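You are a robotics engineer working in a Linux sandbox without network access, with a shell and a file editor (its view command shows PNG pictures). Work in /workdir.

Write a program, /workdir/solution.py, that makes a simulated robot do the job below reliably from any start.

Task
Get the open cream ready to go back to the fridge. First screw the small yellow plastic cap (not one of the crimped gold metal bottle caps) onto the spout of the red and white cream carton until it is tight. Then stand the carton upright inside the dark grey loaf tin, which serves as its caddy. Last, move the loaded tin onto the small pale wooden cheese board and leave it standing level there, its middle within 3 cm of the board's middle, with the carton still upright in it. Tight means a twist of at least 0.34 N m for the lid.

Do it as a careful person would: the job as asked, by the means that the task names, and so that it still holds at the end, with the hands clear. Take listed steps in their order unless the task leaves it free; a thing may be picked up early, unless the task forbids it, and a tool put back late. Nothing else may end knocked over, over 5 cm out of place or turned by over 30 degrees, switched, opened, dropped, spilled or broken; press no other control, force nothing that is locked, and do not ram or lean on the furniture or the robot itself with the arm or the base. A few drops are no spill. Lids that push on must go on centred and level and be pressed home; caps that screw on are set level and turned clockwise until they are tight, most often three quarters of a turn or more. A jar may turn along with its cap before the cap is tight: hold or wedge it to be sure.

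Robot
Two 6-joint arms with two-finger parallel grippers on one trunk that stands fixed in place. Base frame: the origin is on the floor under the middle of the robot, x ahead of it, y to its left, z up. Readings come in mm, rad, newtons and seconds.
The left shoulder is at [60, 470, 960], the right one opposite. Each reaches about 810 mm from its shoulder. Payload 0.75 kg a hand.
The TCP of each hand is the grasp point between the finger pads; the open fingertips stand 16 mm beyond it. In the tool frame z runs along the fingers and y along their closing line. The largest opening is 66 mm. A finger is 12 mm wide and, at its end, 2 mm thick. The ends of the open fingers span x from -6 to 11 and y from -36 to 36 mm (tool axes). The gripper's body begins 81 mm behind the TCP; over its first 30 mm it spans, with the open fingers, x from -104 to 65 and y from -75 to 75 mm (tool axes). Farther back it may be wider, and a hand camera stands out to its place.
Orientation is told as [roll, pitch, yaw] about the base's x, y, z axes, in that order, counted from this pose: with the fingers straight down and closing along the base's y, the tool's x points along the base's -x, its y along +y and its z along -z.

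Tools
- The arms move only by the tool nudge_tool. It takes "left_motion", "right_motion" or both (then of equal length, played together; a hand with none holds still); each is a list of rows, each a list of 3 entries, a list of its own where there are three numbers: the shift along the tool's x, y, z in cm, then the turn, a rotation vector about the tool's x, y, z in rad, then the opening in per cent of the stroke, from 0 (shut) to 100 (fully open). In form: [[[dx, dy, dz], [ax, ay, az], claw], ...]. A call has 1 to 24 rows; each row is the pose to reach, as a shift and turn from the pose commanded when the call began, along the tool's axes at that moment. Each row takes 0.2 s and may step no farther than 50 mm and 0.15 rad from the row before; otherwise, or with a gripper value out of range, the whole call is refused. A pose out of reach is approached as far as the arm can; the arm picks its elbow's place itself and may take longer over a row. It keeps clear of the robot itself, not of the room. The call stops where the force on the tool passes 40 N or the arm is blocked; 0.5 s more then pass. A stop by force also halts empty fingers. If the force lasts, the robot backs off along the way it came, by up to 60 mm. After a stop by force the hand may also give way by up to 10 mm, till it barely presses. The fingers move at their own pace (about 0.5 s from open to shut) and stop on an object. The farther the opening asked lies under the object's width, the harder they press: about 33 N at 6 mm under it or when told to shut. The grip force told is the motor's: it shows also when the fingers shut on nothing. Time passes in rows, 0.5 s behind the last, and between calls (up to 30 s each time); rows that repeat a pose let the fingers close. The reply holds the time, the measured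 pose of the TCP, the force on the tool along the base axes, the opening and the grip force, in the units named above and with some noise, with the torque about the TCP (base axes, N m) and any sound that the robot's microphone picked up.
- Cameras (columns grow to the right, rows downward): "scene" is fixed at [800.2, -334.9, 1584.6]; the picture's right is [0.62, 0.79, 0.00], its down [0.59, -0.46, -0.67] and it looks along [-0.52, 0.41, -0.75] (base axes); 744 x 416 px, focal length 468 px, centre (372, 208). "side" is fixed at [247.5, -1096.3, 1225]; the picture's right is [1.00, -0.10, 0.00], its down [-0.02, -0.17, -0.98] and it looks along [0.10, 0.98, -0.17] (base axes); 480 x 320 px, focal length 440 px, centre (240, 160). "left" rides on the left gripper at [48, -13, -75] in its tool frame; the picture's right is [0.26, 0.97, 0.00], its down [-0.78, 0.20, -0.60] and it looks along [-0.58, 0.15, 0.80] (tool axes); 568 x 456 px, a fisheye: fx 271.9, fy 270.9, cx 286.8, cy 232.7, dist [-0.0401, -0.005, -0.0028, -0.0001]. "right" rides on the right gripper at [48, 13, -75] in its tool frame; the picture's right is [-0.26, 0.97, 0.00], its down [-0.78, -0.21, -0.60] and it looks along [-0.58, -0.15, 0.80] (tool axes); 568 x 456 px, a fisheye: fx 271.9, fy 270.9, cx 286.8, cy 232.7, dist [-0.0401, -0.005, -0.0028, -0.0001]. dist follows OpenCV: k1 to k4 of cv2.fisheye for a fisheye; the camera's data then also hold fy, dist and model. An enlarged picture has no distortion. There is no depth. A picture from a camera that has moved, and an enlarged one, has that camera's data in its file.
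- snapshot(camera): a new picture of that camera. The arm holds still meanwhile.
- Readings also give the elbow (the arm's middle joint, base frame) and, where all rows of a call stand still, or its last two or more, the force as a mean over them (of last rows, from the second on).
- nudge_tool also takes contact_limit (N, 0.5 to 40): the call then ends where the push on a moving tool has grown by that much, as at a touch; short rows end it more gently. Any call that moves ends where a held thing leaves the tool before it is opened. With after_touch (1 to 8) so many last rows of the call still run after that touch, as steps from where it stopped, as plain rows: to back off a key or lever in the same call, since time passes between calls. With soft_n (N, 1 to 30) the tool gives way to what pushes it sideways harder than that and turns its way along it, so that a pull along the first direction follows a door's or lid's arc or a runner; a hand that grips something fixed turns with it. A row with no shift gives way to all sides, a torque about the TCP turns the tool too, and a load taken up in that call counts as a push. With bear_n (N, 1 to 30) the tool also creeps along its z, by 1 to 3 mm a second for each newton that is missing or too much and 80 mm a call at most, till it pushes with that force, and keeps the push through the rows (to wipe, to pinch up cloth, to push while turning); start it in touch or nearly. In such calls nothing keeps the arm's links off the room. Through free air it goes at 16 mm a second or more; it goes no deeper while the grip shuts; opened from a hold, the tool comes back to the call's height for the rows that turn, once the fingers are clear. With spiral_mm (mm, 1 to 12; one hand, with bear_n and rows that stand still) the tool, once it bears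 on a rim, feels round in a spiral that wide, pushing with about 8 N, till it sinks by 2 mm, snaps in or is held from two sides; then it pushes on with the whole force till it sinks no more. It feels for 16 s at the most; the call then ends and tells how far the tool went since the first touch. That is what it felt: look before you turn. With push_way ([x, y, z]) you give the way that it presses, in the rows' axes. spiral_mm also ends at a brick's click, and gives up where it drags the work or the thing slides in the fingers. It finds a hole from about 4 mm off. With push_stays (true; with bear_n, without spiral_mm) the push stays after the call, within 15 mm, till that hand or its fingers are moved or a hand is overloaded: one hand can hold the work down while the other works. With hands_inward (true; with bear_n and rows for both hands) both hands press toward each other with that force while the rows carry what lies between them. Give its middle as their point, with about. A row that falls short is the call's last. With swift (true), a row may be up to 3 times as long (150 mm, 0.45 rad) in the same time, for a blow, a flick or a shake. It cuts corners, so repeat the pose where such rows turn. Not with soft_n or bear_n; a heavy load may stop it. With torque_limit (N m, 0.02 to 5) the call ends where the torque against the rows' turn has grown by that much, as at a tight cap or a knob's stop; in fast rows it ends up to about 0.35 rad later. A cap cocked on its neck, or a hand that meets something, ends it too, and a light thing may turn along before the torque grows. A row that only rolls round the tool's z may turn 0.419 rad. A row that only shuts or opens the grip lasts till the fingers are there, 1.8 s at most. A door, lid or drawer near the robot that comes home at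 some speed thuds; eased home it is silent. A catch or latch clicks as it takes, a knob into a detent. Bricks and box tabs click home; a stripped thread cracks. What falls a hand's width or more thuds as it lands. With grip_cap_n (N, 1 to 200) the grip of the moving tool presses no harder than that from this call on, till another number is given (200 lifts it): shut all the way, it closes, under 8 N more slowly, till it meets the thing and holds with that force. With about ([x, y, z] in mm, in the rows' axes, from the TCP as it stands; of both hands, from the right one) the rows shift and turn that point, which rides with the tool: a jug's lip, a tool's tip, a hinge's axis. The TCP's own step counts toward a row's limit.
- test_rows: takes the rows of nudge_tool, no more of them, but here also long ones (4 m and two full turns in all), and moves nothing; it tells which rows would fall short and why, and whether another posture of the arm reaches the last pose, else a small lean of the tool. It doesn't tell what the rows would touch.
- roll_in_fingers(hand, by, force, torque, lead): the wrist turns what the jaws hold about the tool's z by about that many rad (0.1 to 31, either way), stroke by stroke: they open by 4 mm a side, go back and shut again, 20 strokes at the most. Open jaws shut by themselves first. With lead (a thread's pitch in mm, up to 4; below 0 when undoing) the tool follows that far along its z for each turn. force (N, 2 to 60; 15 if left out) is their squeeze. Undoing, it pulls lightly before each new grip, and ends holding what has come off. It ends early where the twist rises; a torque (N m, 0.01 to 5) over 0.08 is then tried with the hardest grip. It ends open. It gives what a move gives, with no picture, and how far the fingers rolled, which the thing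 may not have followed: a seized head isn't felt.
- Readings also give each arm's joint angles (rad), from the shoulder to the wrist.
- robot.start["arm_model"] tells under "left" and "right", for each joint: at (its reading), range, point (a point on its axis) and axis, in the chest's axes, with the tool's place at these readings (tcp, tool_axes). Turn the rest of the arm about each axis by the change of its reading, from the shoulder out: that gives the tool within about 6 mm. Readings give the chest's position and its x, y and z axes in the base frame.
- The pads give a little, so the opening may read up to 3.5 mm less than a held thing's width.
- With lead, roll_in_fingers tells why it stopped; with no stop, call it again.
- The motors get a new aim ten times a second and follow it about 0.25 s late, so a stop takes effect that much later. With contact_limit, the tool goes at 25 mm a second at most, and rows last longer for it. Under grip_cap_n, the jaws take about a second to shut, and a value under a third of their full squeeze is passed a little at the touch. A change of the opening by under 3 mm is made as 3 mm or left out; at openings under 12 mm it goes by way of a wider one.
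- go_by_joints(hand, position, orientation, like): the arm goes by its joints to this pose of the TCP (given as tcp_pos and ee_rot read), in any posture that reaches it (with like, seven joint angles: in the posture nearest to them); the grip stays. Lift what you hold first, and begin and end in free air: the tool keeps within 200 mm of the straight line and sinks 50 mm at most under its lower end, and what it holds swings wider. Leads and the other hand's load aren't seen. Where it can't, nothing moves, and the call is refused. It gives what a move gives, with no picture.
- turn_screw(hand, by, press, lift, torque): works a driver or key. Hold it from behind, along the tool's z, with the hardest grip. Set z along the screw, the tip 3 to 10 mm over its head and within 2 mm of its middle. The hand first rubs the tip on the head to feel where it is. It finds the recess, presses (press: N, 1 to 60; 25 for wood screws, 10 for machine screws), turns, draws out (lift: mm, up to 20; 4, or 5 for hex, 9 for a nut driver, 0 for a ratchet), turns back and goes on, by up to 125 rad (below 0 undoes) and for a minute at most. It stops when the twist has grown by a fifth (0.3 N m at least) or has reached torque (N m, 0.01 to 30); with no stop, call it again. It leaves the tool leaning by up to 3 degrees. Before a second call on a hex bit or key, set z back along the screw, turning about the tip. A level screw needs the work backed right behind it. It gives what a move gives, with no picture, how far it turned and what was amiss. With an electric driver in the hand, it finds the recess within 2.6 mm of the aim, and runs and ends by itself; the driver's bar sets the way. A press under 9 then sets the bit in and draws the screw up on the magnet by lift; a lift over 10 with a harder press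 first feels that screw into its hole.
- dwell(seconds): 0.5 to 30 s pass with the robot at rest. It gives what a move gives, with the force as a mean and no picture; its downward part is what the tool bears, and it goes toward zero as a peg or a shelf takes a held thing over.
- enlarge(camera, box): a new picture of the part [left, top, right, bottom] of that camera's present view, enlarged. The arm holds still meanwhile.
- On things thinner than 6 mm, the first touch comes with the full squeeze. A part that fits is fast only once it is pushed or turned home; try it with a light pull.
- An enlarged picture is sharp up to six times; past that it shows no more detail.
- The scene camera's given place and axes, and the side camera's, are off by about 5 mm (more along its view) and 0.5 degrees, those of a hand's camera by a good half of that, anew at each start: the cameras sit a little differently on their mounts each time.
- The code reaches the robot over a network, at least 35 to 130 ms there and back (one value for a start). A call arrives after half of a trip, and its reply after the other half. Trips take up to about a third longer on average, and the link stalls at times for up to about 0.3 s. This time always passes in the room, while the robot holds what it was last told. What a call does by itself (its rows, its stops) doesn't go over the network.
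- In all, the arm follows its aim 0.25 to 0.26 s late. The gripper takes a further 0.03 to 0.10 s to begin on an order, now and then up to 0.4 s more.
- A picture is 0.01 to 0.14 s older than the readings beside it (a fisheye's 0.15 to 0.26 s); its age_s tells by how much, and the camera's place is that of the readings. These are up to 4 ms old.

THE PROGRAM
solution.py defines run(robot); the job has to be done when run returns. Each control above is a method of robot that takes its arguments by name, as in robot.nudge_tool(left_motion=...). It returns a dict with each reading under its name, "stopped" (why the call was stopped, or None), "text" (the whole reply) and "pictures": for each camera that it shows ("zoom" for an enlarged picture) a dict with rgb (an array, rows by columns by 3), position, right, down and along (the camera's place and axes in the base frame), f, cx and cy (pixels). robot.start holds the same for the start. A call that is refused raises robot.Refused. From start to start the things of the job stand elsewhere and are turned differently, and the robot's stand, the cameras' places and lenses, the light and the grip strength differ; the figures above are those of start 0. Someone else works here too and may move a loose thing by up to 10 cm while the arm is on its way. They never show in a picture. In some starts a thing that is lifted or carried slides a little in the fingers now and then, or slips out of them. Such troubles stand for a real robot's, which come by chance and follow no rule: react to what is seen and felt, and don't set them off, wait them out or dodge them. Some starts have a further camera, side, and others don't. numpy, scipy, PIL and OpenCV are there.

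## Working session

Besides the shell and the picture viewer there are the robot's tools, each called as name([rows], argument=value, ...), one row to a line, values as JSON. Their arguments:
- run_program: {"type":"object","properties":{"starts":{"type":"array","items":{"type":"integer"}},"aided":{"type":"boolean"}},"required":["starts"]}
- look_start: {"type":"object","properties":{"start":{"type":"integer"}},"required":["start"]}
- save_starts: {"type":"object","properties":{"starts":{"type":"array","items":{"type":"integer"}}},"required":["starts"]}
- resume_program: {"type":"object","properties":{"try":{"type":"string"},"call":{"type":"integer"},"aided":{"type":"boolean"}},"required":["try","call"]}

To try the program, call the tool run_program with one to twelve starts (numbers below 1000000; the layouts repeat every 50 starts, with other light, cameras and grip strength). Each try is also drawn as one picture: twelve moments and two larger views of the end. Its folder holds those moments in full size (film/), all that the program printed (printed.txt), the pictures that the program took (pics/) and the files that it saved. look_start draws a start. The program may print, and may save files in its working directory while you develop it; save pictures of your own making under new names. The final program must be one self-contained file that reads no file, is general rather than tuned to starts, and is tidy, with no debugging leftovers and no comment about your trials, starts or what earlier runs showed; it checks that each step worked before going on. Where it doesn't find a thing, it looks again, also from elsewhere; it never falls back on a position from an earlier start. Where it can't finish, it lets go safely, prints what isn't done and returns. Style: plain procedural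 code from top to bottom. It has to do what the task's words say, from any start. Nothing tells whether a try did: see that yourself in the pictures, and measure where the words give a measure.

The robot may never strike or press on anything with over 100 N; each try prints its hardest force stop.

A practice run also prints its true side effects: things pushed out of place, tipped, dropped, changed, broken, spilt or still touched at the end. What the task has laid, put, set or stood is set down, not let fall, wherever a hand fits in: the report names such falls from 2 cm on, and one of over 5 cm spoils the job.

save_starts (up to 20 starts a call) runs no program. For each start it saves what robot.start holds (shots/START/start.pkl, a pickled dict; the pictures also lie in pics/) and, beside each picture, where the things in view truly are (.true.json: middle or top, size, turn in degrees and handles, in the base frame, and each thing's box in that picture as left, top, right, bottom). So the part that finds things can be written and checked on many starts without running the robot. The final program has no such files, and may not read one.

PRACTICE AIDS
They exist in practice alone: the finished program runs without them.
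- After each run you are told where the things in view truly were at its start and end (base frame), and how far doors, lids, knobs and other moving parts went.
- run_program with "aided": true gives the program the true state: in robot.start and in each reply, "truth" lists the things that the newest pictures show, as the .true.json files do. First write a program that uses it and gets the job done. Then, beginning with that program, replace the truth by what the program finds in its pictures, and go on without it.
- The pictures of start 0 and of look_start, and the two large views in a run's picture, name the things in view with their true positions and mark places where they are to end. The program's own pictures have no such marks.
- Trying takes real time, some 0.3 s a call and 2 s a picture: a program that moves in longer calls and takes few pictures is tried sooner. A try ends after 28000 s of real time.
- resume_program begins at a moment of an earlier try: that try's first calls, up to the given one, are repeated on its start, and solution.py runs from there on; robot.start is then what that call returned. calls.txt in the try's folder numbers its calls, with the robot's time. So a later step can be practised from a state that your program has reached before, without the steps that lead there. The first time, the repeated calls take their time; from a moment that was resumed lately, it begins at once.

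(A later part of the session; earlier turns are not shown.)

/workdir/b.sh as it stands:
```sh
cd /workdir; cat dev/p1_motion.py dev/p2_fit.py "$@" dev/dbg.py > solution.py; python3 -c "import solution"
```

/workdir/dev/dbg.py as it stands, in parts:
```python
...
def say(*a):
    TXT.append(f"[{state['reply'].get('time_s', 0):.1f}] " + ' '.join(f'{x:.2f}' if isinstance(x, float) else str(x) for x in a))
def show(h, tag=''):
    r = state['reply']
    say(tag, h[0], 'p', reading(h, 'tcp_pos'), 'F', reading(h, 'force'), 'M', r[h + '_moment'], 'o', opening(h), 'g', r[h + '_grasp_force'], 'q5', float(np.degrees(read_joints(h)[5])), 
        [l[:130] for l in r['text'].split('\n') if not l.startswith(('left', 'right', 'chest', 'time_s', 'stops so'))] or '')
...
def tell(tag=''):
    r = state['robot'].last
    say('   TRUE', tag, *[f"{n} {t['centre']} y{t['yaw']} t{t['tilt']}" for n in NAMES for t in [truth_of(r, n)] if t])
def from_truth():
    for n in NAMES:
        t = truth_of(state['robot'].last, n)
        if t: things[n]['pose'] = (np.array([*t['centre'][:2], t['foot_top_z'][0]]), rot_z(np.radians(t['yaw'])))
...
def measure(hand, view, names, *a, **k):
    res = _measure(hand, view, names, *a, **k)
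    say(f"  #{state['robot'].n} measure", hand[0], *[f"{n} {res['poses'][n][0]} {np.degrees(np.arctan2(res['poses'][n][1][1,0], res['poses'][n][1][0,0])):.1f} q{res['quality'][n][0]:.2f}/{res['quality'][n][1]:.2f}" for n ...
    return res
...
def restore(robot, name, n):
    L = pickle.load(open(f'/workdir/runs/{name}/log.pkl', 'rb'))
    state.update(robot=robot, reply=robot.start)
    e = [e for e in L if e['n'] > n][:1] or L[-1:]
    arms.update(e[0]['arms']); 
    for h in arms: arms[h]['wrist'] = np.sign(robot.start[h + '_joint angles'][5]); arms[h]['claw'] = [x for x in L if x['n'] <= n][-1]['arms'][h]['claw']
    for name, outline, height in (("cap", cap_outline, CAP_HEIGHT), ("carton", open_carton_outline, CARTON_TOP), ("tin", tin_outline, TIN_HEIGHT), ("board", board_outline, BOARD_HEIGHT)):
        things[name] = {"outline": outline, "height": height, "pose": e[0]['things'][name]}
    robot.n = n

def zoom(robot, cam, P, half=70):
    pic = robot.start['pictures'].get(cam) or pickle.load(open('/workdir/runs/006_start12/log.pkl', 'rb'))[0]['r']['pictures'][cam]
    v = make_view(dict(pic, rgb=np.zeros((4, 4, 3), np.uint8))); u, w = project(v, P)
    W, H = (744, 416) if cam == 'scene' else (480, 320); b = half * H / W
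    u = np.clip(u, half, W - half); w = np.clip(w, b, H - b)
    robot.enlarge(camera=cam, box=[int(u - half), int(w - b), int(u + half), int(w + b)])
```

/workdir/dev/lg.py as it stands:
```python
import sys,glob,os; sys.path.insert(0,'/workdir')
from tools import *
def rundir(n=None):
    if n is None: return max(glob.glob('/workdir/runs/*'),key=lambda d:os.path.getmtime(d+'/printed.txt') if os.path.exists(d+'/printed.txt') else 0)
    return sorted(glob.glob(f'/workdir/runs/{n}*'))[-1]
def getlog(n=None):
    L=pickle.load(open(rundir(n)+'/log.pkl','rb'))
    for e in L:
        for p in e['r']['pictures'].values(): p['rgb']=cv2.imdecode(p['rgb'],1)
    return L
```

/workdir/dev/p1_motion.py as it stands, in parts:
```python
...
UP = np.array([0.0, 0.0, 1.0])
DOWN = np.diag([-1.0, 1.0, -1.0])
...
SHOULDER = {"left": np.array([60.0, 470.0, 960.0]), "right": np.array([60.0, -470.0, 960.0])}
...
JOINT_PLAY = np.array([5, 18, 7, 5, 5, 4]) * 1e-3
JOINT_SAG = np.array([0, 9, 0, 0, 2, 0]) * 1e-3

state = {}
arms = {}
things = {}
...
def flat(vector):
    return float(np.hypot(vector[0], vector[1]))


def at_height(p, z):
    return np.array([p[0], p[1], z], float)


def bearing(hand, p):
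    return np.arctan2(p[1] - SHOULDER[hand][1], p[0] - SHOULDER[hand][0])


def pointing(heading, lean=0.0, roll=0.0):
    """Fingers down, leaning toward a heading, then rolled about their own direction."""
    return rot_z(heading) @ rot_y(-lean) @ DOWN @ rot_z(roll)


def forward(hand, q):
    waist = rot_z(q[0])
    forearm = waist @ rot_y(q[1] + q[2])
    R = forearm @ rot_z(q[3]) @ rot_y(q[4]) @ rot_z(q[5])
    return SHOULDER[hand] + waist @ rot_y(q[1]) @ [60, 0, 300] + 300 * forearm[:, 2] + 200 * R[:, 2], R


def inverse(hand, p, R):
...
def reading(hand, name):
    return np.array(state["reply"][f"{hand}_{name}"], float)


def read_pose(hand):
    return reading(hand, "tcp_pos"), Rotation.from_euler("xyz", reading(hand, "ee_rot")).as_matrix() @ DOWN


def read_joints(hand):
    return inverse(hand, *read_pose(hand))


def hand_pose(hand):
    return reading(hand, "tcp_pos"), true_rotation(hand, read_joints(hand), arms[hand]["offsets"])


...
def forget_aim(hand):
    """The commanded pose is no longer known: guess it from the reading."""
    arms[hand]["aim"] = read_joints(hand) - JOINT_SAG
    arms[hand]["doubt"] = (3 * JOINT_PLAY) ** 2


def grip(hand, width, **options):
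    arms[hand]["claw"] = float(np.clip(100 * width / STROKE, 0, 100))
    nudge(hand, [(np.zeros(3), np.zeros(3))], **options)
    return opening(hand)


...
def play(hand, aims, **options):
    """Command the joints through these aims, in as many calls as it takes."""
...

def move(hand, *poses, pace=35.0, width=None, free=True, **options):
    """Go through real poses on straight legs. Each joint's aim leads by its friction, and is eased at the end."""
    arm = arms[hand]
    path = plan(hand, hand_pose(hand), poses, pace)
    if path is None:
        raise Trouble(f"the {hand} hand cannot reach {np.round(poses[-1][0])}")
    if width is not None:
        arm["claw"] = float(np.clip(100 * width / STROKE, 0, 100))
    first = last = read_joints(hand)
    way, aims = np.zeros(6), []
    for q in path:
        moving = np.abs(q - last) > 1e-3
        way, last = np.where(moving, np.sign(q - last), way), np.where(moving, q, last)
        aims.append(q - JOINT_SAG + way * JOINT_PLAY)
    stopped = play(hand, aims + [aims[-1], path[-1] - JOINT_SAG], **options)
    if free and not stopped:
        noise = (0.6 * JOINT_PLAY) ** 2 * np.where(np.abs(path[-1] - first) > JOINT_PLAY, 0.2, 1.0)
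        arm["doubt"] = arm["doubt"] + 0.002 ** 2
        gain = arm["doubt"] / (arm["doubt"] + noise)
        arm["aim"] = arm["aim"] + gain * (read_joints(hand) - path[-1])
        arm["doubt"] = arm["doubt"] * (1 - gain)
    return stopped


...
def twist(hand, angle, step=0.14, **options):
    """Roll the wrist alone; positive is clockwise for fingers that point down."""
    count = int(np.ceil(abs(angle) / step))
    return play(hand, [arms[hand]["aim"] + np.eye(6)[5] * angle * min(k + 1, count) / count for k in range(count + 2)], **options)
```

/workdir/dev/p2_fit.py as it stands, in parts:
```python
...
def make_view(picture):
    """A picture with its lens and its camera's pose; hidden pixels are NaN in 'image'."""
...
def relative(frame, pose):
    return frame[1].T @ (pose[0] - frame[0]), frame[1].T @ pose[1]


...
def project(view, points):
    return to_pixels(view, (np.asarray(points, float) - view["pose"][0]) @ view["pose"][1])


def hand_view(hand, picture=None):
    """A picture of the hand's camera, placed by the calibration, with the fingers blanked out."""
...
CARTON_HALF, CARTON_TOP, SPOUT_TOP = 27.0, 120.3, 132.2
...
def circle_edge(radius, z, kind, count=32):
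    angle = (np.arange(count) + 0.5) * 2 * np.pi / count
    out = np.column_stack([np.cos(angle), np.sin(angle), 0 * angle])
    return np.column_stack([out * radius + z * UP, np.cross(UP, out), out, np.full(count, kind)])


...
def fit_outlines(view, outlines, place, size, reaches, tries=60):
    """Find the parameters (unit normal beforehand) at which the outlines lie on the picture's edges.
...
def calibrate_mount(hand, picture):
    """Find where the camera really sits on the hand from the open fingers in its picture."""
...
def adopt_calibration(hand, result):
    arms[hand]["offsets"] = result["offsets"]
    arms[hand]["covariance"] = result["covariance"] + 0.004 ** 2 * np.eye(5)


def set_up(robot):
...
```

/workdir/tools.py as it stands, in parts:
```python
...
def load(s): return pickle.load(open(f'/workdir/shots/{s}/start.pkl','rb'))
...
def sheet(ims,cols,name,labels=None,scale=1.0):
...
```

```bash
cd /workdir; python3 - <<'E'
s=open('dev/p1_motion.py').read()
s=s.replace("JOINT_SAG = ","JOINT_STIFFNESS = np.array([43, 265, 227, 10.4, 37, 10.4]) * 1e3\nJOINT_SAG = ")
s=s.replace("""    arms[hand]["doubt"] = (3 * JOINT_PLAY) ** 2
""","""    arms[hand]["doubt"] = (3 * JOINT_PLAY) ** 2
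    arms[hand]["way"] = np.zeros(6)
""")
s=s.replace("def move(hand, *poses, pace=35.0, width=None, free=True, **options):","def move(hand, *poses, pace=35.0, width=None, free=True, ease=True, **options):")
s=s.replace("way, aims = np.zeros(6), []","way, aims = arm[\"way\"], []")
s=s.replace("""    stopped = play(hand, aims + [aims[-1], path[-1] - JOINT_SAG], **options)
""","""    arm["way"] = 0 * way if ease else way
    stopped = play(hand, aims + [aims[-1], path[-1] - JOINT_SAG + arm["way"] * JOINT_PLAY], **options)
""")
s+='''

def jacobian(hand):
    q = read_joints(hand)
    return np.column_stack([(forward(hand, q + 1e-4 * e)[0] - forward(hand, q)[0]) / 1e-4 for e in np.eye(6)])


def inch(hand, change, rows=1):
    """Change the joints by a little, taking up the friction of those that reverse."""
    arm = arms[hand]
    way = np.where(np.abs(change) > 5e-4, np.sign(change), arm["way"])
    start = arm["aim"] + (way - arm["way"]) * JOINT_PLAY
    arm["way"] = way
    return play(hand, [start + change * min(k + 1, rows) / rows for k in range(rows + 1)])


def sink(hand, depth, rows):
    p, R = read_pose(hand)
    return inch(hand, inverse(hand, p - depth * UP, R) - inverse(hand, p, R), rows)


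def press(hand, force):
    """Add to the hand's downward push, in N."""
    return inch(hand, -force * jacobian(hand)[2] / JOINT_STIFFNESS, 3)


def line_up(hand, p):
    """Bring the TCP right above a point with the waist and the wrist's bend alone."""
    for _ in range(4):
        miss = (p - reading(hand, "tcp_pos"))[:2]
        if flat(miss) < 0.45:
            break
        change = np.zeros(6)
        change[[0, 4]] = np.linalg.solve(jacobian(hand)[:2, [0, 4]], miss)
        say('   line', miss, reading(hand, 'tcp_pos')[2])
        inch(hand, change)
'''
open('dev/p1_motion.py','w').write(s)
s=open('dev/dbg.py').read()
s=s.replace("arms[h]['claw'] =","arms[h].setdefault('way', np.zeros(6)); arms[h]['claw'] =")
open('dev/dbg.py','w').write(s)
E
cat > dev/xc.py <<'E'
def hide(view, points):
    mask = np.zeros(view['rgb'].shape[:2], np.uint8)
    cv2.fillConvexPoly(mask, cv2.convexHull(np.round(project(view, points)).astype(np.int32)), 1)
    view['image'][mask > 0] = np.nan
def look(hand, names, *a, cap=None, view=None, **k):
    v = view or hand_view(hand)
    if cap is not None:
        p, R = v['tool']; hide(v, np.vstack([circle_edge(15, z, 0)[:, :3] for z in (-1, 12)]) @ (R @ DOWN).T + p + R @ cap)
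    res = measure(hand, v, names, *a, **k); adopt_calibration(hand, res)
    for n in names: things[n]['pose'] = res['poses'][n]
    return v
def held_cap(hand, view, guess, spread=(2, .5, 2)):
    arm = arms[hand]; guess = guess * [1, 0, 1]
    x, _, [(s, seen)] = fit_outlines(view, [cap_outline], lambda x: [relative(arm['mount'], (guess + x * spread, DOWN))], 3, (16, 6, 3))
    say('held cap', guess + x * spread, s, seen)
    return guess + x * spread
E
cat > dev/x5.py <<'E'
def run(robot):
    set_up(robot); h = 'left'; r = 'right'
    for k in SHOULDER: calibrate_mount(k, robot.start['pictures'][k])
    from_truth()
    move(r, (np.array([380, -130, 1080.]), pointing(0.9, 0.2))); look(r, ['tin', 'board'], 2, shared=6)
    move(r, (np.array([300, -300, 1100.]), pointing(0.6, 0.2)))
    move(h, (np.array([380, 130, 1080.]), pointing(-1.2))); show(h)
    look(h, ['carton', 'tin', 'board', 'cap'], 2, shared=6)
    K = things['cap']['pose'][0]; R = pointing(bearing(h, K))
    move(h, (at_height(K, 1060), R), (at_height(K, 915), R), width=45); show(h)
    look(h, ['cap'], 5); K = things['cap']['pose'][0]
    move(h, (K + 30 * UP - 1.5 * R[:, 0], R), pace=15); show(h)
    look(h, ['cap'], 2, height=2); K = things['cap']['pose'][0]
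    move(h, (K + 18 * UP - 1.5 * R[:, 0], R), pace=6); show(h, str(K + 18 * UP - 1.5 * R[:, 0]))
    g = relative(hand_pose(h), things['cap']['pose'])[0]; say('cap in tool', g)
    grip(h, 0); show(h, 'grip')
    move(h, (at_height(K, 1050), R)); show(h)
    g = held_cap(h, hand_view(h), g); tell()
    C = things['carton']['pose'][0]; R = pointing(bearing(h, C), 0, -2.85)
    move(h, (C + (SPOUT_TOP + 45) * UP - 22 * R[:, 0], R)); show(h)
    v = hand_view(h); held_cap(h, v, g); look(h, ['carton'], 5, view=v, cap=g); tell()
    for k, off in enumerate(([0, 0], [0, 0], [1.5, 0], [-1.5, 0], [0, 1.5], [0, -1.5], [0, 0])):
        if k:
            move(h, (at_height(reading(h, 'tcp_pos'), P[2] + 16), R), (C + (SPOUT_TOP + 40) * UP - 22 * R[:, 0], R), pace=12)
            look(h, ['carton'], 3, turn=0.1, height=2, cap=g); tell()
        C = things['carton']['pose'][0]
        P = C + SPOUT_TOP * UP - R @ g + R @ [*off, 0]
        move(h, (P + 20 * UP, R), (P + 4 * UP, R), pace=8, ease=False)
        line_up(h, C - hand_pose(h)[1] @ g + R @ [*off, 0]); show(h, 'hover ' + str(P))
        sink(h, reading(h, 'tcp_pos')[2] - P[2] + 8, 5); show(h, f'{off} sunk {P[2] - reading(h, "tcp_pos")[2]:.1f}'); hand_view(h); tell()
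    press(h, 7); show(h, 'pressed')
    for k in range(7):
        st = twist(h, 0.8); show(h, 'turn'); hand_view(h); tell()
        if reading(h, 'moment')[2] > 0.14: break
E
bash b.sh dev/xc.py dev/x5.py
```

```text
(no output)
```

run_program(starts=[14], aided=true)

```text
start 14: the program ran to its end; ended at 109 s after 81 calls; force stops 1, the hardest at 40 N; side effects: none; picture: runs/012_start14/film.png
truly, at the start (base frame, mm): light cream carton middle [335.0, 43.0, 926.0], turned 80.0 degrees; loaf tin top [355.0, -142.0, 864.0], turned 90.0 degrees; loaf tin middle [355.0, -142.0, 895.0], turned 90.0 degrees; cheese board middle [525.0, -66.0, 872.0], turned 90.0 degrees; lid middle [420.0, 194.0, 865.0], turned 90.0 degrees; endive leaf middle [665.0, -206.0, 865.0], turned -166.0 degrees; endive leaf middle [670.0, -84.0, 865.0], turned 148.0 degrees
truly, at the end (base frame, mm): light cream carton middle [335.0, 45.0, 926.0], turned 76.0 degrees; loaf tin top [355.0, -142.0, 864.0], turned 90.0 degrees; loaf tin middle [355.0, -142.0, 895.0], turned 90.0 degrees; cheese board middle [525.0, -66.0, 872.0], turned 90.0 degrees; lid middle [333.0, 46.0, 1000.0], turned -79.0 degrees; butter dish middle [650.0, 54.0, 872.0], turned 90.0 degrees; endive leaf middle [670.0, -84.0, 865.0], turned 148.0 degrees; walnut middle [650.0, -402.0, 875.0], turned 140.0 degrees; walnut middle [635.0, -445.0, 875.0], turned 90.0 degrees; endive leaf middle [700.0, -151.0, 865.0], turned 170.0 degrees; endive leaf middle [665.0, -206.0, 865.0], turned -166.0 degrees
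```

```bash
cd /workdir; cat runs/012*/trace.txt | sed 's/ tin \[[0-9]*\.0,.*//' | cut -c1-230
```

```text
[3.0]   #2 measure r tin [ 354.6 -140.4  857.4] 90.0 q0.77/0.73 board [523.8 -65.  857.4] 90.3 q0.75/0.94 off [-0.1  0.4  1.1  0.8  0.7]
[8.8]  l p [ 380.8  129.5 1076.8] F [ 4.  -5.2  3.1] M [0.1, 0.26, -0.03] o 66.10 g 0.10 q5 22.02 
[8.8]   #5 measure l carton [336.5  46.  860.8] 78.7 q0.51/0.40 tin [ 355.9 -137.2  858.2] 89.8 q0.78/0.51 board [526.2 -60.5 858.2] 90.0 q0.68/0.92 cap [421.8 198.7 860.8] 90.0 q0.83/1.00 off [-0.3 -0.7 -1.5 -1.4  2.3]
[12.6]  l p [423.  200.5 916.6] F [ 9.9 -7.   2.7] M [0.25, 0.18, 0.03] o 45.00 g 0.10 q5 -3.20 
[12.6]   #7 measure l cap [422.2 198.8 858.7] 90.0 q0.72/1.00 off [-0.3 -0.7 -1.6 -1.4  2.3]
[14.4]  l p [421.2 197.2 890.3] F [-6.7  4.9 -3.8] M [-0.3, -0.31, 0.01] o 45.00 g 0.00 q5 -3.18 
[14.4]   #9 measure l cap [422.1 199.2 859. ] 90.0 q0.51/1.00 off [-0.3 -0.7 -1.6 -1.4  2.3]
[16.5] [423.3 198.3 877. ] l p [423.5 197.7 876.9] F [ 6.6 -3.4  0.7] M [0.33, 0.29, -0.02] o 45.00 g 0.00 q5 -3.24 
[16.5] cap in tool [ 2.   0.3 17.9]
[18.0] grip l p [423.4 197.7 877. ] F [-1.8  1.1 -0.6] M [-0.06, 0.07, -0.01] o 25.90 g 32.50 q5 -3.14 
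[20.3]  l p [ 421.   199.1 1048.9] F [-0.7 -0.6 -1.2] M [0.14, 0.1, 0.03] o 25.90 g 33.00 q5 -3.13 
[20.3] held cap [ 1.2  0.3 22.1] 0.80 0.66
[20.3]    TRUE  cap [417.0, 196.0, 1035.0] y91.0 t1 carton [335.0, 43.0, 926.0] y80.0 t0
[25.9]  l p [ 330.7   66.  1039.3] F [-11.5  16.2 -10.7] M [-0.21, -0.28, -0.02] o 25.70 g 32.00 q5 -165.84 
[25.9] held cap [ 2.   0.1 24.3] 0.69 0.66
[25.9]   #15 measure l carton [338.   49.2 858. ] 79.7 q0.61/0.85 off [-0.3 -0.7 -1.8 -1.4  2.5]
[25.9]    TRUE  cap [327.0, 59.0, 1022.0] y-121.0 t1 carton [335.0, 43.0, 926.0] y80.0 t0
[28.6]    line [-0.3  0.9] 1017.60
[29.6]    line [-0.5 -1.1] 1016.00
[30.7]    line [1.8 1.2] 1016.10
[31.7]    line [-1.5 -0.5] 1016.00
[32.8] hover [ 337.9   50.5 1012.3] l p [ 336.    52.1 1016.5] F [-3.7  5.9 -7.8] M [-0.46, -0.18, 0.0] o 25.70 g 31.90 q5 -166.52 
[34.6] [0, 0] sunk -0.4 l p [ 336.8   49.4 1012.7] F [ 15.2 -21.7  15. ] M [0.29, 0.41, -0.03] o 25.70 g 31.80 q5 -166.71 
[34.6]    TRUE  cap [334.0, 42.0, 994.0] y-119.0 t0 carton [334.0, 42.0, 926.0] y79.0 t0
[37.0]   #24 measure l carton [336.9  51.1 858. ] 79.2 q0.53/0.77 off [-0.3 -0.8 -1.9 -1.5  2.5]
[37.0]    TRUE  cap [331.0, 63.0, 1005.0] y-119.0 t1 carton [334.0, 45.0, 926.0] y79.0 t0
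[39.7]    line [2.2 1.3] 1017.20
[40.7] hover [ 336.9   52.4 1012.2] l p [ 337.3   52.5 1017.5] F [ 14.6 -24.8  11.1] M [0.45, 0.15, 0.05] o 25.70 g 32.30 q5 -166.66 
[42.6] [0, 0] sunk -4.9 l p [ 337.6   52.3 1017.1] F [ 11.8 -21.5  17.2] M [0.36, 0.15, 0.02] o 25.70 g 31.30 q5 -166.56 
[42.6]    TRUE  cap [334.0, 45.0, 999.0] y-118.0 t0 carton [335.0, 45.0, 927.0] y79.0 t1
[44.8]   #30 measure l carton [337.   51.2 857.9] 78.9 q0.59/0.84 off [-0.3 -0.7 -2.  -1.5  2.5]
[44.8]    TRUE  cap [329.0, 66.0, 1007.0] y-119.0 t2 carton [334.0, 45.0, 926.0] y79.0 t0
[47.6]    line [1.9 1.3] 1017.20
[48.7] hover [ 337.4   51.  1012.1] l p [ 337.4   51.  1017.5] F [ 11.8 -21.5   7.9] M [0.39, 0.19, 0.07] o 25.70 g 32.60 q5 -166.60 
[50.5] [1.5, 0] sunk -5.0 l p [ 338.5   52.4 1017.1] F [ 13.  -20.8  17.8] M [0.38, 0.26, 0.05] o 25.70 g 31.70 q5 -166.63 
[50.5]    TRUE  cap [335.0, 45.0, 999.0] y-118.0 t0 carton [334.0, 45.0, 926.0] y79.0 t0
[52.7]   #36 measure l carton [336.8  51.2 857.6] 78.9 q0.60/0.85 off [-0.3 -0.7 -2.1 -1.4  2.5]
[52.7]    TRUE  cap [329.0, 66.0, 1008.0] y-119.0 t2 carton [334.0, 45.0, 926.0] y79.0 t0
[55.6]    line [1.2 0.9] 1017.50
[56.7]    line [-2.3 -1.5] 1017.80
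[57.7]    line [1.8 1.1] 1017.70
[58.8]    line [-1.3 -1.1] 1017.90
[59.8] hover [ 336.4   53.9 1011.9] l p [ 334.4   53.1 1018.6] F [ 1.9 -0.5 -4.1] M [-0.42, -0.15, -0.04] o 25.20 g 30.70 q5 -166.57 
[61.7] [-1.5, 0] sunk -6.4 l p [ 334.2   53.5 1018.3] F [ 13.2 -19.   18. ] M [0.39, 0.21, 0.02] o 25.20 g 30.80 q5 -166.57 
[61.7]    TRUE  cap [331.0, 47.0, 998.0] y-119.0 t3 carton [334.0, 45.0, 927.0] y79.0 t0
[63.9]   #45 measure l carton [336.8  51.3 858. ] 78.9 q0.57/0.87 off [-0.3 -0.6 -2.1 -1.3  2.5]
[63.9]    TRUE  cap [328.0, 67.0, 1006.0] y-119.0 t1 carton [334.0, 45.0, 926.0] y79.0 t0
[66.5]    line [ 1.3 -0. ] 1019.60
[67.6]    line [-2.4 -2. ] 1019.60
[68.6]    line [2.6 0.5] 1020.10
[69.7]    line [-2.5 -0.7] 1020.10
[70.7] hover [ 335.3   52.2 1012.3] l p [ 332.    51.7 1020.3] F [-0.7  3.2 -5.8] M [-0.4, -0.21, -0.08] o 25.20 g 31.10 q5 -166.90 
[72.5] [0, 1.5] sunk -6.6 l p [ 332.7   50.1 1018.9] F [ 12.6 -20.1  18.6] M [0.37, 0.36, -0.02] o 25.20 g 30.70 q5 -167.03 
[72.5]    TRUE  cap [330.0, 43.0, 999.0] y-119.0 t4 carton [334.0, 45.0, 926.0] y79.0 t0
[74.8]   #54 measure l carton [336.8  51.3 857.4] 79.1 q0.61/0.84 off [-0.3 -0.6 -2.1 -1.3  2.5]
[74.8]    TRUE  cap [328.0, 66.0, 1007.0] y-118.0 t1 carton [334.0, 45.0, 926.0] y79.0 t0
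[77.6] hover [ 338.3   52.9 1011.7] l p [ 338.3   52.7 1019.6] F [ 15.1 -22.8   9.4] M [0.43, 0.25, -0.03] o 25.20 g 30.10 q5 -166.40 
[79.4] [0, -1.5] sunk -7.3 l p [ 338.1   53.3 1019. ] F [ 12.7 -18.6  18.1] M [0.37, 0.42, 0.02] o 25.20 g 30.00 q5 -166.51 
[79.4]    TRUE  cap [335.0, 46.0, 999.0] y-119.0 t3 carton [334.0, 45.0, 926.0] y79.0 t0
[81.6]   #59 measure l carton [336.9  51.4 857.8] 79.0 q0.60/0.84 off [-0.3 -0.6 -2.1 -1.3  2.5]
[81.6]    TRUE  cap [329.0, 66.0, 1008.0] y-119.0 t1 carton [334.0, 45.0, 926.0] y79.0 t0
[84.5]    line [1.6 0.5] 1018.70
[85.5]    line [-2.  -1.3] 1018.80
[86.6]    line [2.3 1.6] 1019.10
[87.6]    line [-1.7 -0.9] 1019.00
[88.7] hover [ 336.9   52.6 1012.1] l p [ 334.6   52.6 1019.2] F [  8.3 -11.8   1.2] M [-0.42, -0.14, -0.04] o 25.20 g 30.30 q5 -166.59 
[90.5] [0, 0] sunk -6.5 l p [ 334.8   52.2 1018.6] F [ 12.5 -18.9  18.5] M [0.35, 0.3, -0.03] o 25.20 g 30.40 q5 -166.70 
[90.5]    TRUE  cap [332.0, 45.0, 999.0] y-119.0 t3 carton [334.0, 45.0, 926.0] y79.0 t0
[92.2] pressed l p [ 335.    52.2 1018.6] F [ 2.2 -3.3  1.9] M [0.02, 0.04, 0.0] o 25.20 g 30.30 q5 -166.85 ['stopped in row 4 (left hand): the force on the tool passed its limit at 40 N (the readings are from after the stop); the
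[94.4] turn l p [ 335.2   53.4 1019.3] F [ 1.  -0.4  1.5] M [0.08, 0.1, 0.03] o 25.20 g 30.70 q5 -121.27 
[94.4]    TRUE  cap [332.0, 46.0, 1000.0] y-164.0 t3 carton [336.0, 42.0, 928.0] y79.0 t3
[96.8] turn l p [ 335.7   52.8 1020.4] F [ 1.5 -2.4  3.1] M [0.18, 0.08, 0.06] o 25.20 g 30.70 q5 -75.53 
[96.8]    TRUE  cap [332.0, 46.0, 1000.0] y150.0 t3 carton [336.0, 38.0, 928.0] y76.0 t6
[99.2] turn l p [ 335.2   52.9 1020.3] F [ 5.2 -7.5  6.2] M [0.22, 0.26, 0.04] o 25.20 g 30.10 q5 -29.73 
[99.2]    TRUE  cap [331.0, 47.0, 1000.0] y104.0 t2 carton [335.0, 45.0, 926.0] y76.0 t0
[101.6] turn l p [ 335.2   52.4 1018.7] F [ 1.8 -2.2  1.2] M [0.01, 0.17, 0.03] o 25.20 g 30.40 q5 16.10 
[101.6]    TRUE  cap [332.0, 47.0, 999.0] y58.0 t2 carton [335.0, 45.0, 926.0] y76.0 t0
[104.0] turn l p [ 334.5   52.5 1019.3] F [-4.7  8.3 -3.3] M [0.06, 0.17, 0.04] o 25.20 g 30.50 q5 62.07 
[104.0]    TRUE  cap [331.0, 47.0, 1000.0] y13.0 t2 carton [335.0, 45.0, 926.0] y76.0 t0
[106.4] turn l p [ 335.2   52.8 1019.6] F [-3.2  5.2 -1.7] M [-0.07, 0.07, 0.0] o 25.20 g 30.80 q5 107.72 
[106.4]    TRUE  cap [333.0, 47.0, 1000.0] y-33.0 t3 carton [335.0, 45.0, 926.0] y76.0 t0
[108.8] turn l p [ 335.2   52.4 1019.6] F [  6.9 -10.    6.3] M [0.35, 0.33, 0.04] o 25.20 g 30.50 q5 153.56 
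[108.8]    TRUE  cap [333.0, 45.0, 1000.0] y-79.0 t3 carton [335.0, 45.0, 926.0] y76.0 t0
```

```bash
cd /workdir; sed -n 8,13p runs/012_start14/calls.txt; cat > dev/x6.py <<'E'
def run(robot):
    restore(robot, '012_start14', 10); h = 'left'
    arms[h]['aim'] = [e for e in pickle.load(open('/workdir/runs/012_start14/log.pkl', 'rb')) if e['n'] == 11][0]['arms'][h]['aim']
    K = things['cap']['pose'][0]; R = pointing(bearing(h, K)); g = np.array([2, 0, 18.])
    grip(h, 0, grip_cap_n=14); show(h, 'grip')
    move(h, (at_height(K, 1050), R)); show(h)
    g = held_cap(h, hand_view(h), g); tell()
    C = things['carton']['pose'][0]; R = pointing(bearing(h, C), 0, -2.85)
    move(h, (C + (SPOUT_TOP + 45) * UP - 22 * R[:, 0], R)); show(h)
    g = held_cap(h, hand_view(h), g); tell()
    for f in (14, 20, 26, 40):
        grip(h, 0, grip_cap_n=f)
        for k in range(2):
            state['reply'] = robot.dwell(seconds=3); show(h, str(f)); g = held_cap(h, hand_view(h), g); tell()
E
bash b.sh dev/xc.py dev/x6.py
```

```text
8 14.4 s nudge_tool
9 14.6 s snapshot
10 16.5 s nudge_tool
11 18.0 s nudge_tool
12 20.3 s nudge_tool
13 20.4 s snapshot
```

resume_program(try="012_start14", call=10, aided=true)

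```text
start 14: the program ran to its end; ended at 61 s after 25 calls; force stops 0; side effects: cream carton/cap is still touched; picture: runs/013_start14/film.png
truly, at the start (base frame, mm): light cream carton middle [335.0, 43.0, 926.0], turned 80.0 degrees; loaf tin top [355.0, -142.0, 864.0], turned 90.0 degrees; loaf tin middle [355.0, -142.0, 895.0], turned 90.0 degrees; cheese board middle [525.0, -66.0, 872.0], turned 90.0 degrees; lid middle [420.0, 194.0, 865.0], turned 90.0 degrees; endive leaf middle [665.0, -206.0, 865.0], turned -166.0 degrees; endive leaf middle [670.0, -84.0, 865.0], turned 148.0 degrees
truly, at the end (base frame, mm): light cream carton middle [335.0, 43.0, 926.0], turned 80.0 degrees; loaf tin top [355.0, -142.0, 864.0], turned 90.0 degrees; loaf tin middle [355.0, -142.0, 895.0], turned 90.0 degrees; cheese board middle [525.0, -66.0, 872.0], turned 90.0 degrees; lid middle [327.0, 57.0, 1023.0], turned -121.0 degrees; butter dish middle [650.0, 54.0, 872.0], turned 90.0 degrees; endive leaf middle [670.0, -84.0, 865.0], turned 148.0 degrees; walnut middle [650.0, -402.0, 875.0], turned 140.0 degrees; walnut middle [635.0, -445.0, 875.0], turned 90.0 degrees; endive leaf middle [665.0, -206.0, 865.0], turned -166.0 degrees
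```

```bash
cd /workdir; cat runs/013*/trace.txt | sed 's/ carton \[[0-9]*\.0,.*//' | cut -c1-230
```

```text
[18.3] grip l p [423.8 197.7 877. ] F [ 3.7 -2.1 -0.3] M [0.01, 0.17, 0.01] o 26.30 g 12.10 q5 -3.22 
[20.6]  l p [ 421.2  199.1 1047.1] F [-7.2  5.8 -7.4] M [-0.06, -0.25, 0.02] o 26.30 g 12.10 q5 -3.41 
[20.6] held cap [ 1.5  0.3 22.4] 0.75 0.62
[20.6]    TRUE  cap [417.0, 196.0, 1033.0] y91.0 t1
[26.0]  l p [ 329.6   65.  1037.7] F [-3.9  2.8 -3.9] M [0.08, -0.11, -0.01] o 26.10 g 12.00 q5 -165.73 
[26.0] held cap [ 2.5  0.1 25.1] 0.50 0.66
[26.0]    TRUE  cap [326.0, 57.0, 1020.0] y-121.0 t1
[30.7] 14 l p [ 330.    65.1 1038.3] F [-1.9  2.5 -2.1] M [0.06, -0.06, 0.01] o 26.10 g 12.30 q5 -165.66 
[30.7] held cap [ 1.8  0.3 26.2] 0.59 0.69
[30.7]    TRUE  cap [327.0, 57.0, 1021.0] y-121.0 t1
[34.5] 14 l p [ 330.2   65.1 1038.6] F [-0.7  1.6 -2. ] M [0.04, -0.08, 0.01] o 26.10 g 12.40 q5 -165.70 
[34.5] held cap [ 1.6  0.2 26.6] 0.64 0.69
[34.5]    TRUE  cap [327.0, 57.0, 1021.0] y-121.0 t1
[39.1] 20 l p [ 330.2   64.9 1039. ] F [-0.7 -1.1 -0.4] M [0.12, 0.0, 0.01] o 25.90 g 19.20 q5 -165.76 
[39.1] held cap [ 1.4  0.3 26.8] 0.65 0.69
[39.1]    TRUE  cap [327.0, 57.0, 1022.0] y-121.0 t1
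[42.9] 20 l p [ 330.1   65.1 1038.1] F [  8.4 -13.2   6.6] M [0.35, 0.15, 0.04] o 25.90 g 19.10 q5 -165.70 
[42.9] held cap [ 1.4  0.3 26.9] 0.68 0.69
[42.9]    TRUE  cap [327.0, 57.0, 1020.0] y-121.0 t1
[48.1] 26 l p [ 329.9   65.1 1039.5] F [-7.  10.7 -7.7] M [-0.36, -0.15, -0.01] o 25.70 g 26.00 q5 -165.75 
[48.1] held cap [ 1.5  0.2 26.7] 0.57 0.69
[48.1]    TRUE  cap [327.0, 57.0, 1022.0] y-121.0 t1
[51.9] 26 l p [ 330.    65.  1040.3] F [-4.4  7.4 -4.1] M [-0.26, -0.1, -0.01] o 25.70 g 25.60 q5 -165.72 
[51.9] held cap [ 1.6  0.1 26.6] 0.60 0.69
[51.9]    TRUE  cap [327.0, 57.0, 1023.0] y-121.0 t1
[56.5] 40 l p [ 329.9   65.2 1039.8] F [ 6.  -7.8  5.1] M [0.1, 0.16, 0.01] o 25.70 g 32.70 q5 -165.71 
[56.5] held cap [ 1.5  0.1 26.7] 0.55 0.69
[56.5]    TRUE  cap [327.0, 57.0, 1022.0] y-121.0 t1
[60.3] 40 l p [ 329.9   65.1 1040.2] F [-4.3  6.4 -5.3] M [-0.21, -0.07, -0.08] o 25.70 g 32.50 q5 -165.78 
[60.3] held cap [ 1.6  0.2 26.8] 0.53 0.69
[60.3]    TRUE  cap [327.0, 57.0, 1023.0] y-121.0 t1
```

```bash
cd /workdir; cat > dev/x7.py <<'E'
def run(robot):
    set_up(robot); h = 'right'
    for k in SHOULDER: calibrate_mount(k, robot.start['pictures'][k])
    from_truth()
    move(h, (np.array([380, -130, 1080.]), pointing(0.9, 0.2))); look(h, ['tin', 'board'], 2, shared=6)
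    P = np.array([340, -400, 1080.]); e = np.array(robot.start['pictures']['side']['position']); a = np.arctan2(*(P - e)[1::-1])
    for hd in (a, a - np.pi / 2, a - np.pi):
        move(h, (P, pointing(hd))); show(h); zoom(robot, 'side', P + 95 * UP, 110)
    grip(h, 27); zoom(robot, 'side', P + 95 * UP, 110)
    move(h, (P + [0, 0, 60], pointing(a - np.pi + 0.5, 0.2)), (P + [60, -50, 100], pointing(-np.pi / 2, 1.2))); show(h); zoom(robot, 'side', P + [60, 0, 120], 110)
E
bash b.sh dev/xc.py dev/x7.py
```

```text
(no output)
```

run_program(starts=[12], aided=true)

```text
start 12: the program ran to its end; ended at 8 s after 4 calls; force stops 0; side effects: none; picture: runs/014_start12/film.png
truly, at the start (base frame, mm): light cream carton middle [393.0, 64.0, 926.0], turned -143.0 degrees; loaf tin top [347.0, -123.0, 864.0], turned 90.0 degrees; loaf tin middle [347.0, -123.0, 895.0], turned 90.0 degrees; cheese board middle [525.0, -10.0, 872.0], turned 90.0 degrees; lid middle [420.0, 250.0, 865.0], turned 90.0 degrees; butter dish middle [650.0, 110.0, 872.0], turned 90.0 degrees
truly, at the end (base frame, mm): light cream carton middle [393.0, 64.0, 926.0], turned -143.0 degrees; loaf tin top [347.0, -123.0, 864.0], turned 90.0 degrees; loaf tin middle [347.0, -123.0, 895.0], turned 90.0 degrees; cheese board middle [525.0, -10.0, 872.0], turned 90.0 degrees; lid middle [420.0, 250.0, 865.0], turned 90.0 degrees; walnut middle [635.0, -445.0, 875.0], turned 90.0 degrees; walnut middle [650.0, -402.0, 875.0], turned 140.0 degrees; walnut middle [692.0, -420.0, 875.0], turned -170.0 degrees; crown cap middle [615.0, -614.0, 863.0], turned 90.0 degrees; butter dish middle [650.0, 110.0, 872.0], turned 90.0 degrees
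ne 626, in run
    try: _run(Spy(robot))
         ~~~~^^^^^^^^^^^^
  File "solution.py", line 582, in run
    move(h, (P, pointing(hd))); show(h); zoom(robot, 'side', P + 95 * UP, 110)
    ~~~~^^^^^^^^^^^^^^^^^^^^^^
  File "solution.py", line 214, in move
    raise Trouble(f"the {hand} hand cannot reach {np.round(poses[-1][0])}")
<run_path>.Trouble: the right hand cannot reach [ 340. -400. 1080.]
```

```bash
cd /workdir; cat runs/014*/trace.txt | cut -c1-200; python3 - <<'E'
import sys; sys.path.insert(0,'dev')
from ov import *
L=getlog('014'); ims=[]
for i,e in enumerate(L):
    if e['name']!='enlarge': continue
    S.arms.update(e['arms']); S.state['reply']=[x['r'] for x in L[:i] if 'left_opening' in x['r']][-1]
    v=S.make_view(e['r']['pictures']['zoom']); p,R=S.hand_pose('right')
    im=cv2.resize((255*(v['rgb']/255.)**0.5).astype(np.uint8),None,fx=1.7,fy=1.7,interpolation=cv2.INTER_CUBIC)
    k=len(ims)
    ax=0 if k==1 else 1
    if k<4:
      for z in range(-200,21,20):
        for a in range(-100,101,20):
            q=np.zeros(3); q[ax]=a; q[2]=z
            u=(S.project(v,p+R@q)+.5)*1.7-.5; cv2.circle(im,(int(u[0]),int(u[1])),2 if a and z else 3,(0,255,255) if a%100 and z%100 else (255,0,0),-1)
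    ims.append(im)
sheet(ims,2,'a.jpg')
E
```

```text
[2.9]   #2 measure r tin [ 344.8 -127.5  856.6] 90.2 q0.74/0.66 board [521.8 -15.1 856.6] 90.1 q0.76/0.96 off [-0.1 -0.5 -1.2 -1.2  0.2]
[7.9]  r p [ 339.2 -400.2 1084.8] F [4.9 1.9 3.9] M [0.06, 0.25, -0.07] o 66.10 g 0.00 q5 89.23 
Traceback (most recent call last):
  File "solution.py", line 626, in run
    try: _run(Spy(robot))
         ~~~~^^^^^^^^^^^^
  File "solution.py", line 582, in run
    move(h, (P, pointing(hd))); show(h); zoom(robot, 'side', P + 95 * UP, 110)
    ~~~~^^^^^^^^^^^^^^^^^^^^^^
  File "solution.py", line 214, in move
    raise Trouble(f"the {hand} hand cannot reach {np.round(poses[-1][0])}")
<run_path>.Trouble: the right hand cannot reach [ 340. -400. 1080.]
```

View /workdir/v/a.jpg

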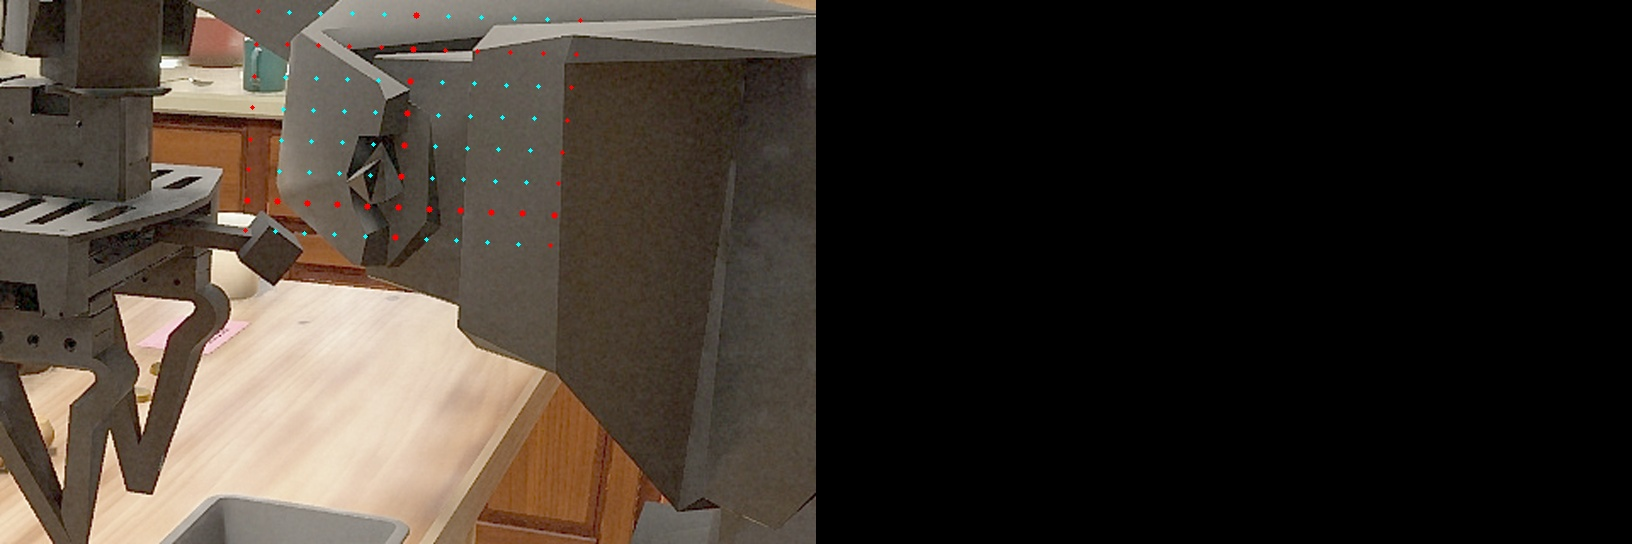

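```bash
cd /workdir; python3 - <<'E'
s=open('dev/x7.py').read()
s=s.replace("P = np.array([340, -400, 1080.])","P = np.array([450, -400, 1060.])").replace("(a, a - np.pi / 2, a - np.pi)","(a, a - np.pi / 2, a - np.pi)")
s=s.replace("""    move(h, (P + [0, 0, 60], pointing(a - np.pi + 0.5, 0.2)), (P + [60, -50, 100], pointing(-np.pi / 2, 1.2))); show(h); zoom(robot, 'side', P + [60, 0, 120], 110)
""","""    zoom(robot, 'scene', P + 95 * UP, 140)
    move(h, (P, pointing(a - np.pi / 2))); zoom(robot, 'scene', P + 95 * UP, 140)
""").replace("95 * UP, 110","95 * UP, 120")
open('dev/x7.py','w').write(s)
E
bash b.sh dev/xc.py dev/x7.py
```

```text
(no output)
```

run_program(starts=[0], aided=true)

```text
start 0: the program ran to its end; ended at 19 s after 13 calls; force stops 0; side effects: none; picture: runs/015_start0/film.png
truly, at the start (base frame, mm): light cream carton middle [491.0, 131.0, 926.0], turned 67.0 degrees; loaf tin top [359.0, -64.0, 864.0], turned 90.0 degrees; loaf tin middle [359.0, -64.0, 895.0], turned 90.0 degrees; cheese board middle [525.0, -41.0, 872.0], turned 90.0 degrees; lid middle [420.0, 219.0, 865.0], turned 90.0 degrees; butter dish middle [650.0, 79.0, 872.0], turned 90.0 degrees
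truly, at the end (base frame, mm): light cream carton middle [491.0, 131.0, 926.0], turned 67.0 degrees; loaf tin top [359.0, -64.0, 864.0], turned 90.0 degrees; loaf tin middle [359.0, -64.0, 895.0], turned 90.0 degrees; cheese board middle [525.0, -41.0, 872.0], turned 90.0 degrees; walnut middle [635.0, -445.0, 875.0], turned 90.0 degrees; walnut middle [650.0, -402.0, 875.0], turned 140.0 degrees; lid middle [420.0, 219.0, 865.0], turned 90.0 degrees; walnut middle [692.0, -420.0, 875.0], turned -170.0 degrees; endive leaf middle [665.0, -181.0, 865.0], turned -166.0 degrees; stubby bottle middle [750.0, -570.0, 952.0], turned -90.0 degrees; lid middle [810.0, -241.0, 944.0], turned -90.0 degrees; endive leaf middle [700.0, -126.0, 865.0], turned 170.0 degrees; stubby bottle middle [750.0, -660.0, 952.0], turned -90.0 degrees; nut jar middle [810.0, -241.0, 904.0], turned -90.0 degrees; butter dish middle [650.0, 79.0, 872.0], turned 90.0 degrees; endive leaf middle [670.0, -59.0, 865.0], turned 148.0 degrees
```

```bash
cd /workdir; cat runs/015*/trace.txt | cut -c1-200; python3 - <<'E'
import sys; sys.path.insert(0,'dev')
from ov import *
L=getlog('015'); ims=[]
for i,e in enumerate(L):
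    if e['name']!='enlarge': continue
    S.arms.update(e['arms']); S.state['reply']=[x['r'] for x in L[:i] if 'left_opening' in x['r']][-1]
    v=S.make_view(e['r']['pictures']['zoom']); p,R=S.hand_pose('right')
    k=len(ims); f=1.8 if k<4 else 1.16
    im=cv2.resize((255*(v['rgb']/255.)**0.6).astype(np.uint8),None,fx=f,fy=f,interpolation=cv2.INTER_CUBIC)
    ax=0 if k==1 else 1
    if k<4:
      for z in range(-200,21,20):
        for a in range(-100,101,20):
            q=np.zeros(3); q[ax]=a; q[2]=z
            u=(S.project(v,p+R@q)+.5)*f-.5; cv2.circle(im,(int(u[0]),int(u[1])),2 if a and z else 3,(0,255,255) if a%100 and z%100 else (255,0,0),-1)
    ims.append(im)
sheet(ims,2,'a.jpg')
E
```

```text
[2.9]   #2 measure r tin [360.6 -65.1 855.6] 90.3 q0.57/0.81 board [524.9 -42.2 855.6] 90.2 q0.60/0.94 off [-0.1 -0.3  3.3 -0.7  1.7]
[6.0]  r p [ 448.5 -399.7 1058.4] F [-6.2 -1.6 -2.9] M [0.06, 0.1, 0.03] o 66.00 g 0.00 q5 -63.92 
[9.9]  r p [ 450.5 -398.5 1057.8] F [-5.5  0.5 -5.2] M [-0.09, 0.02, 0.01] o 66.00 g 0.00 q5 25.74 
[13.9]  r p [ 450.7 -402.2 1058.7] F [4.8 1.  1.7] M [-0.19, 0.37, -0.04] o 66.00 g 0.10 q5 116.27 
```

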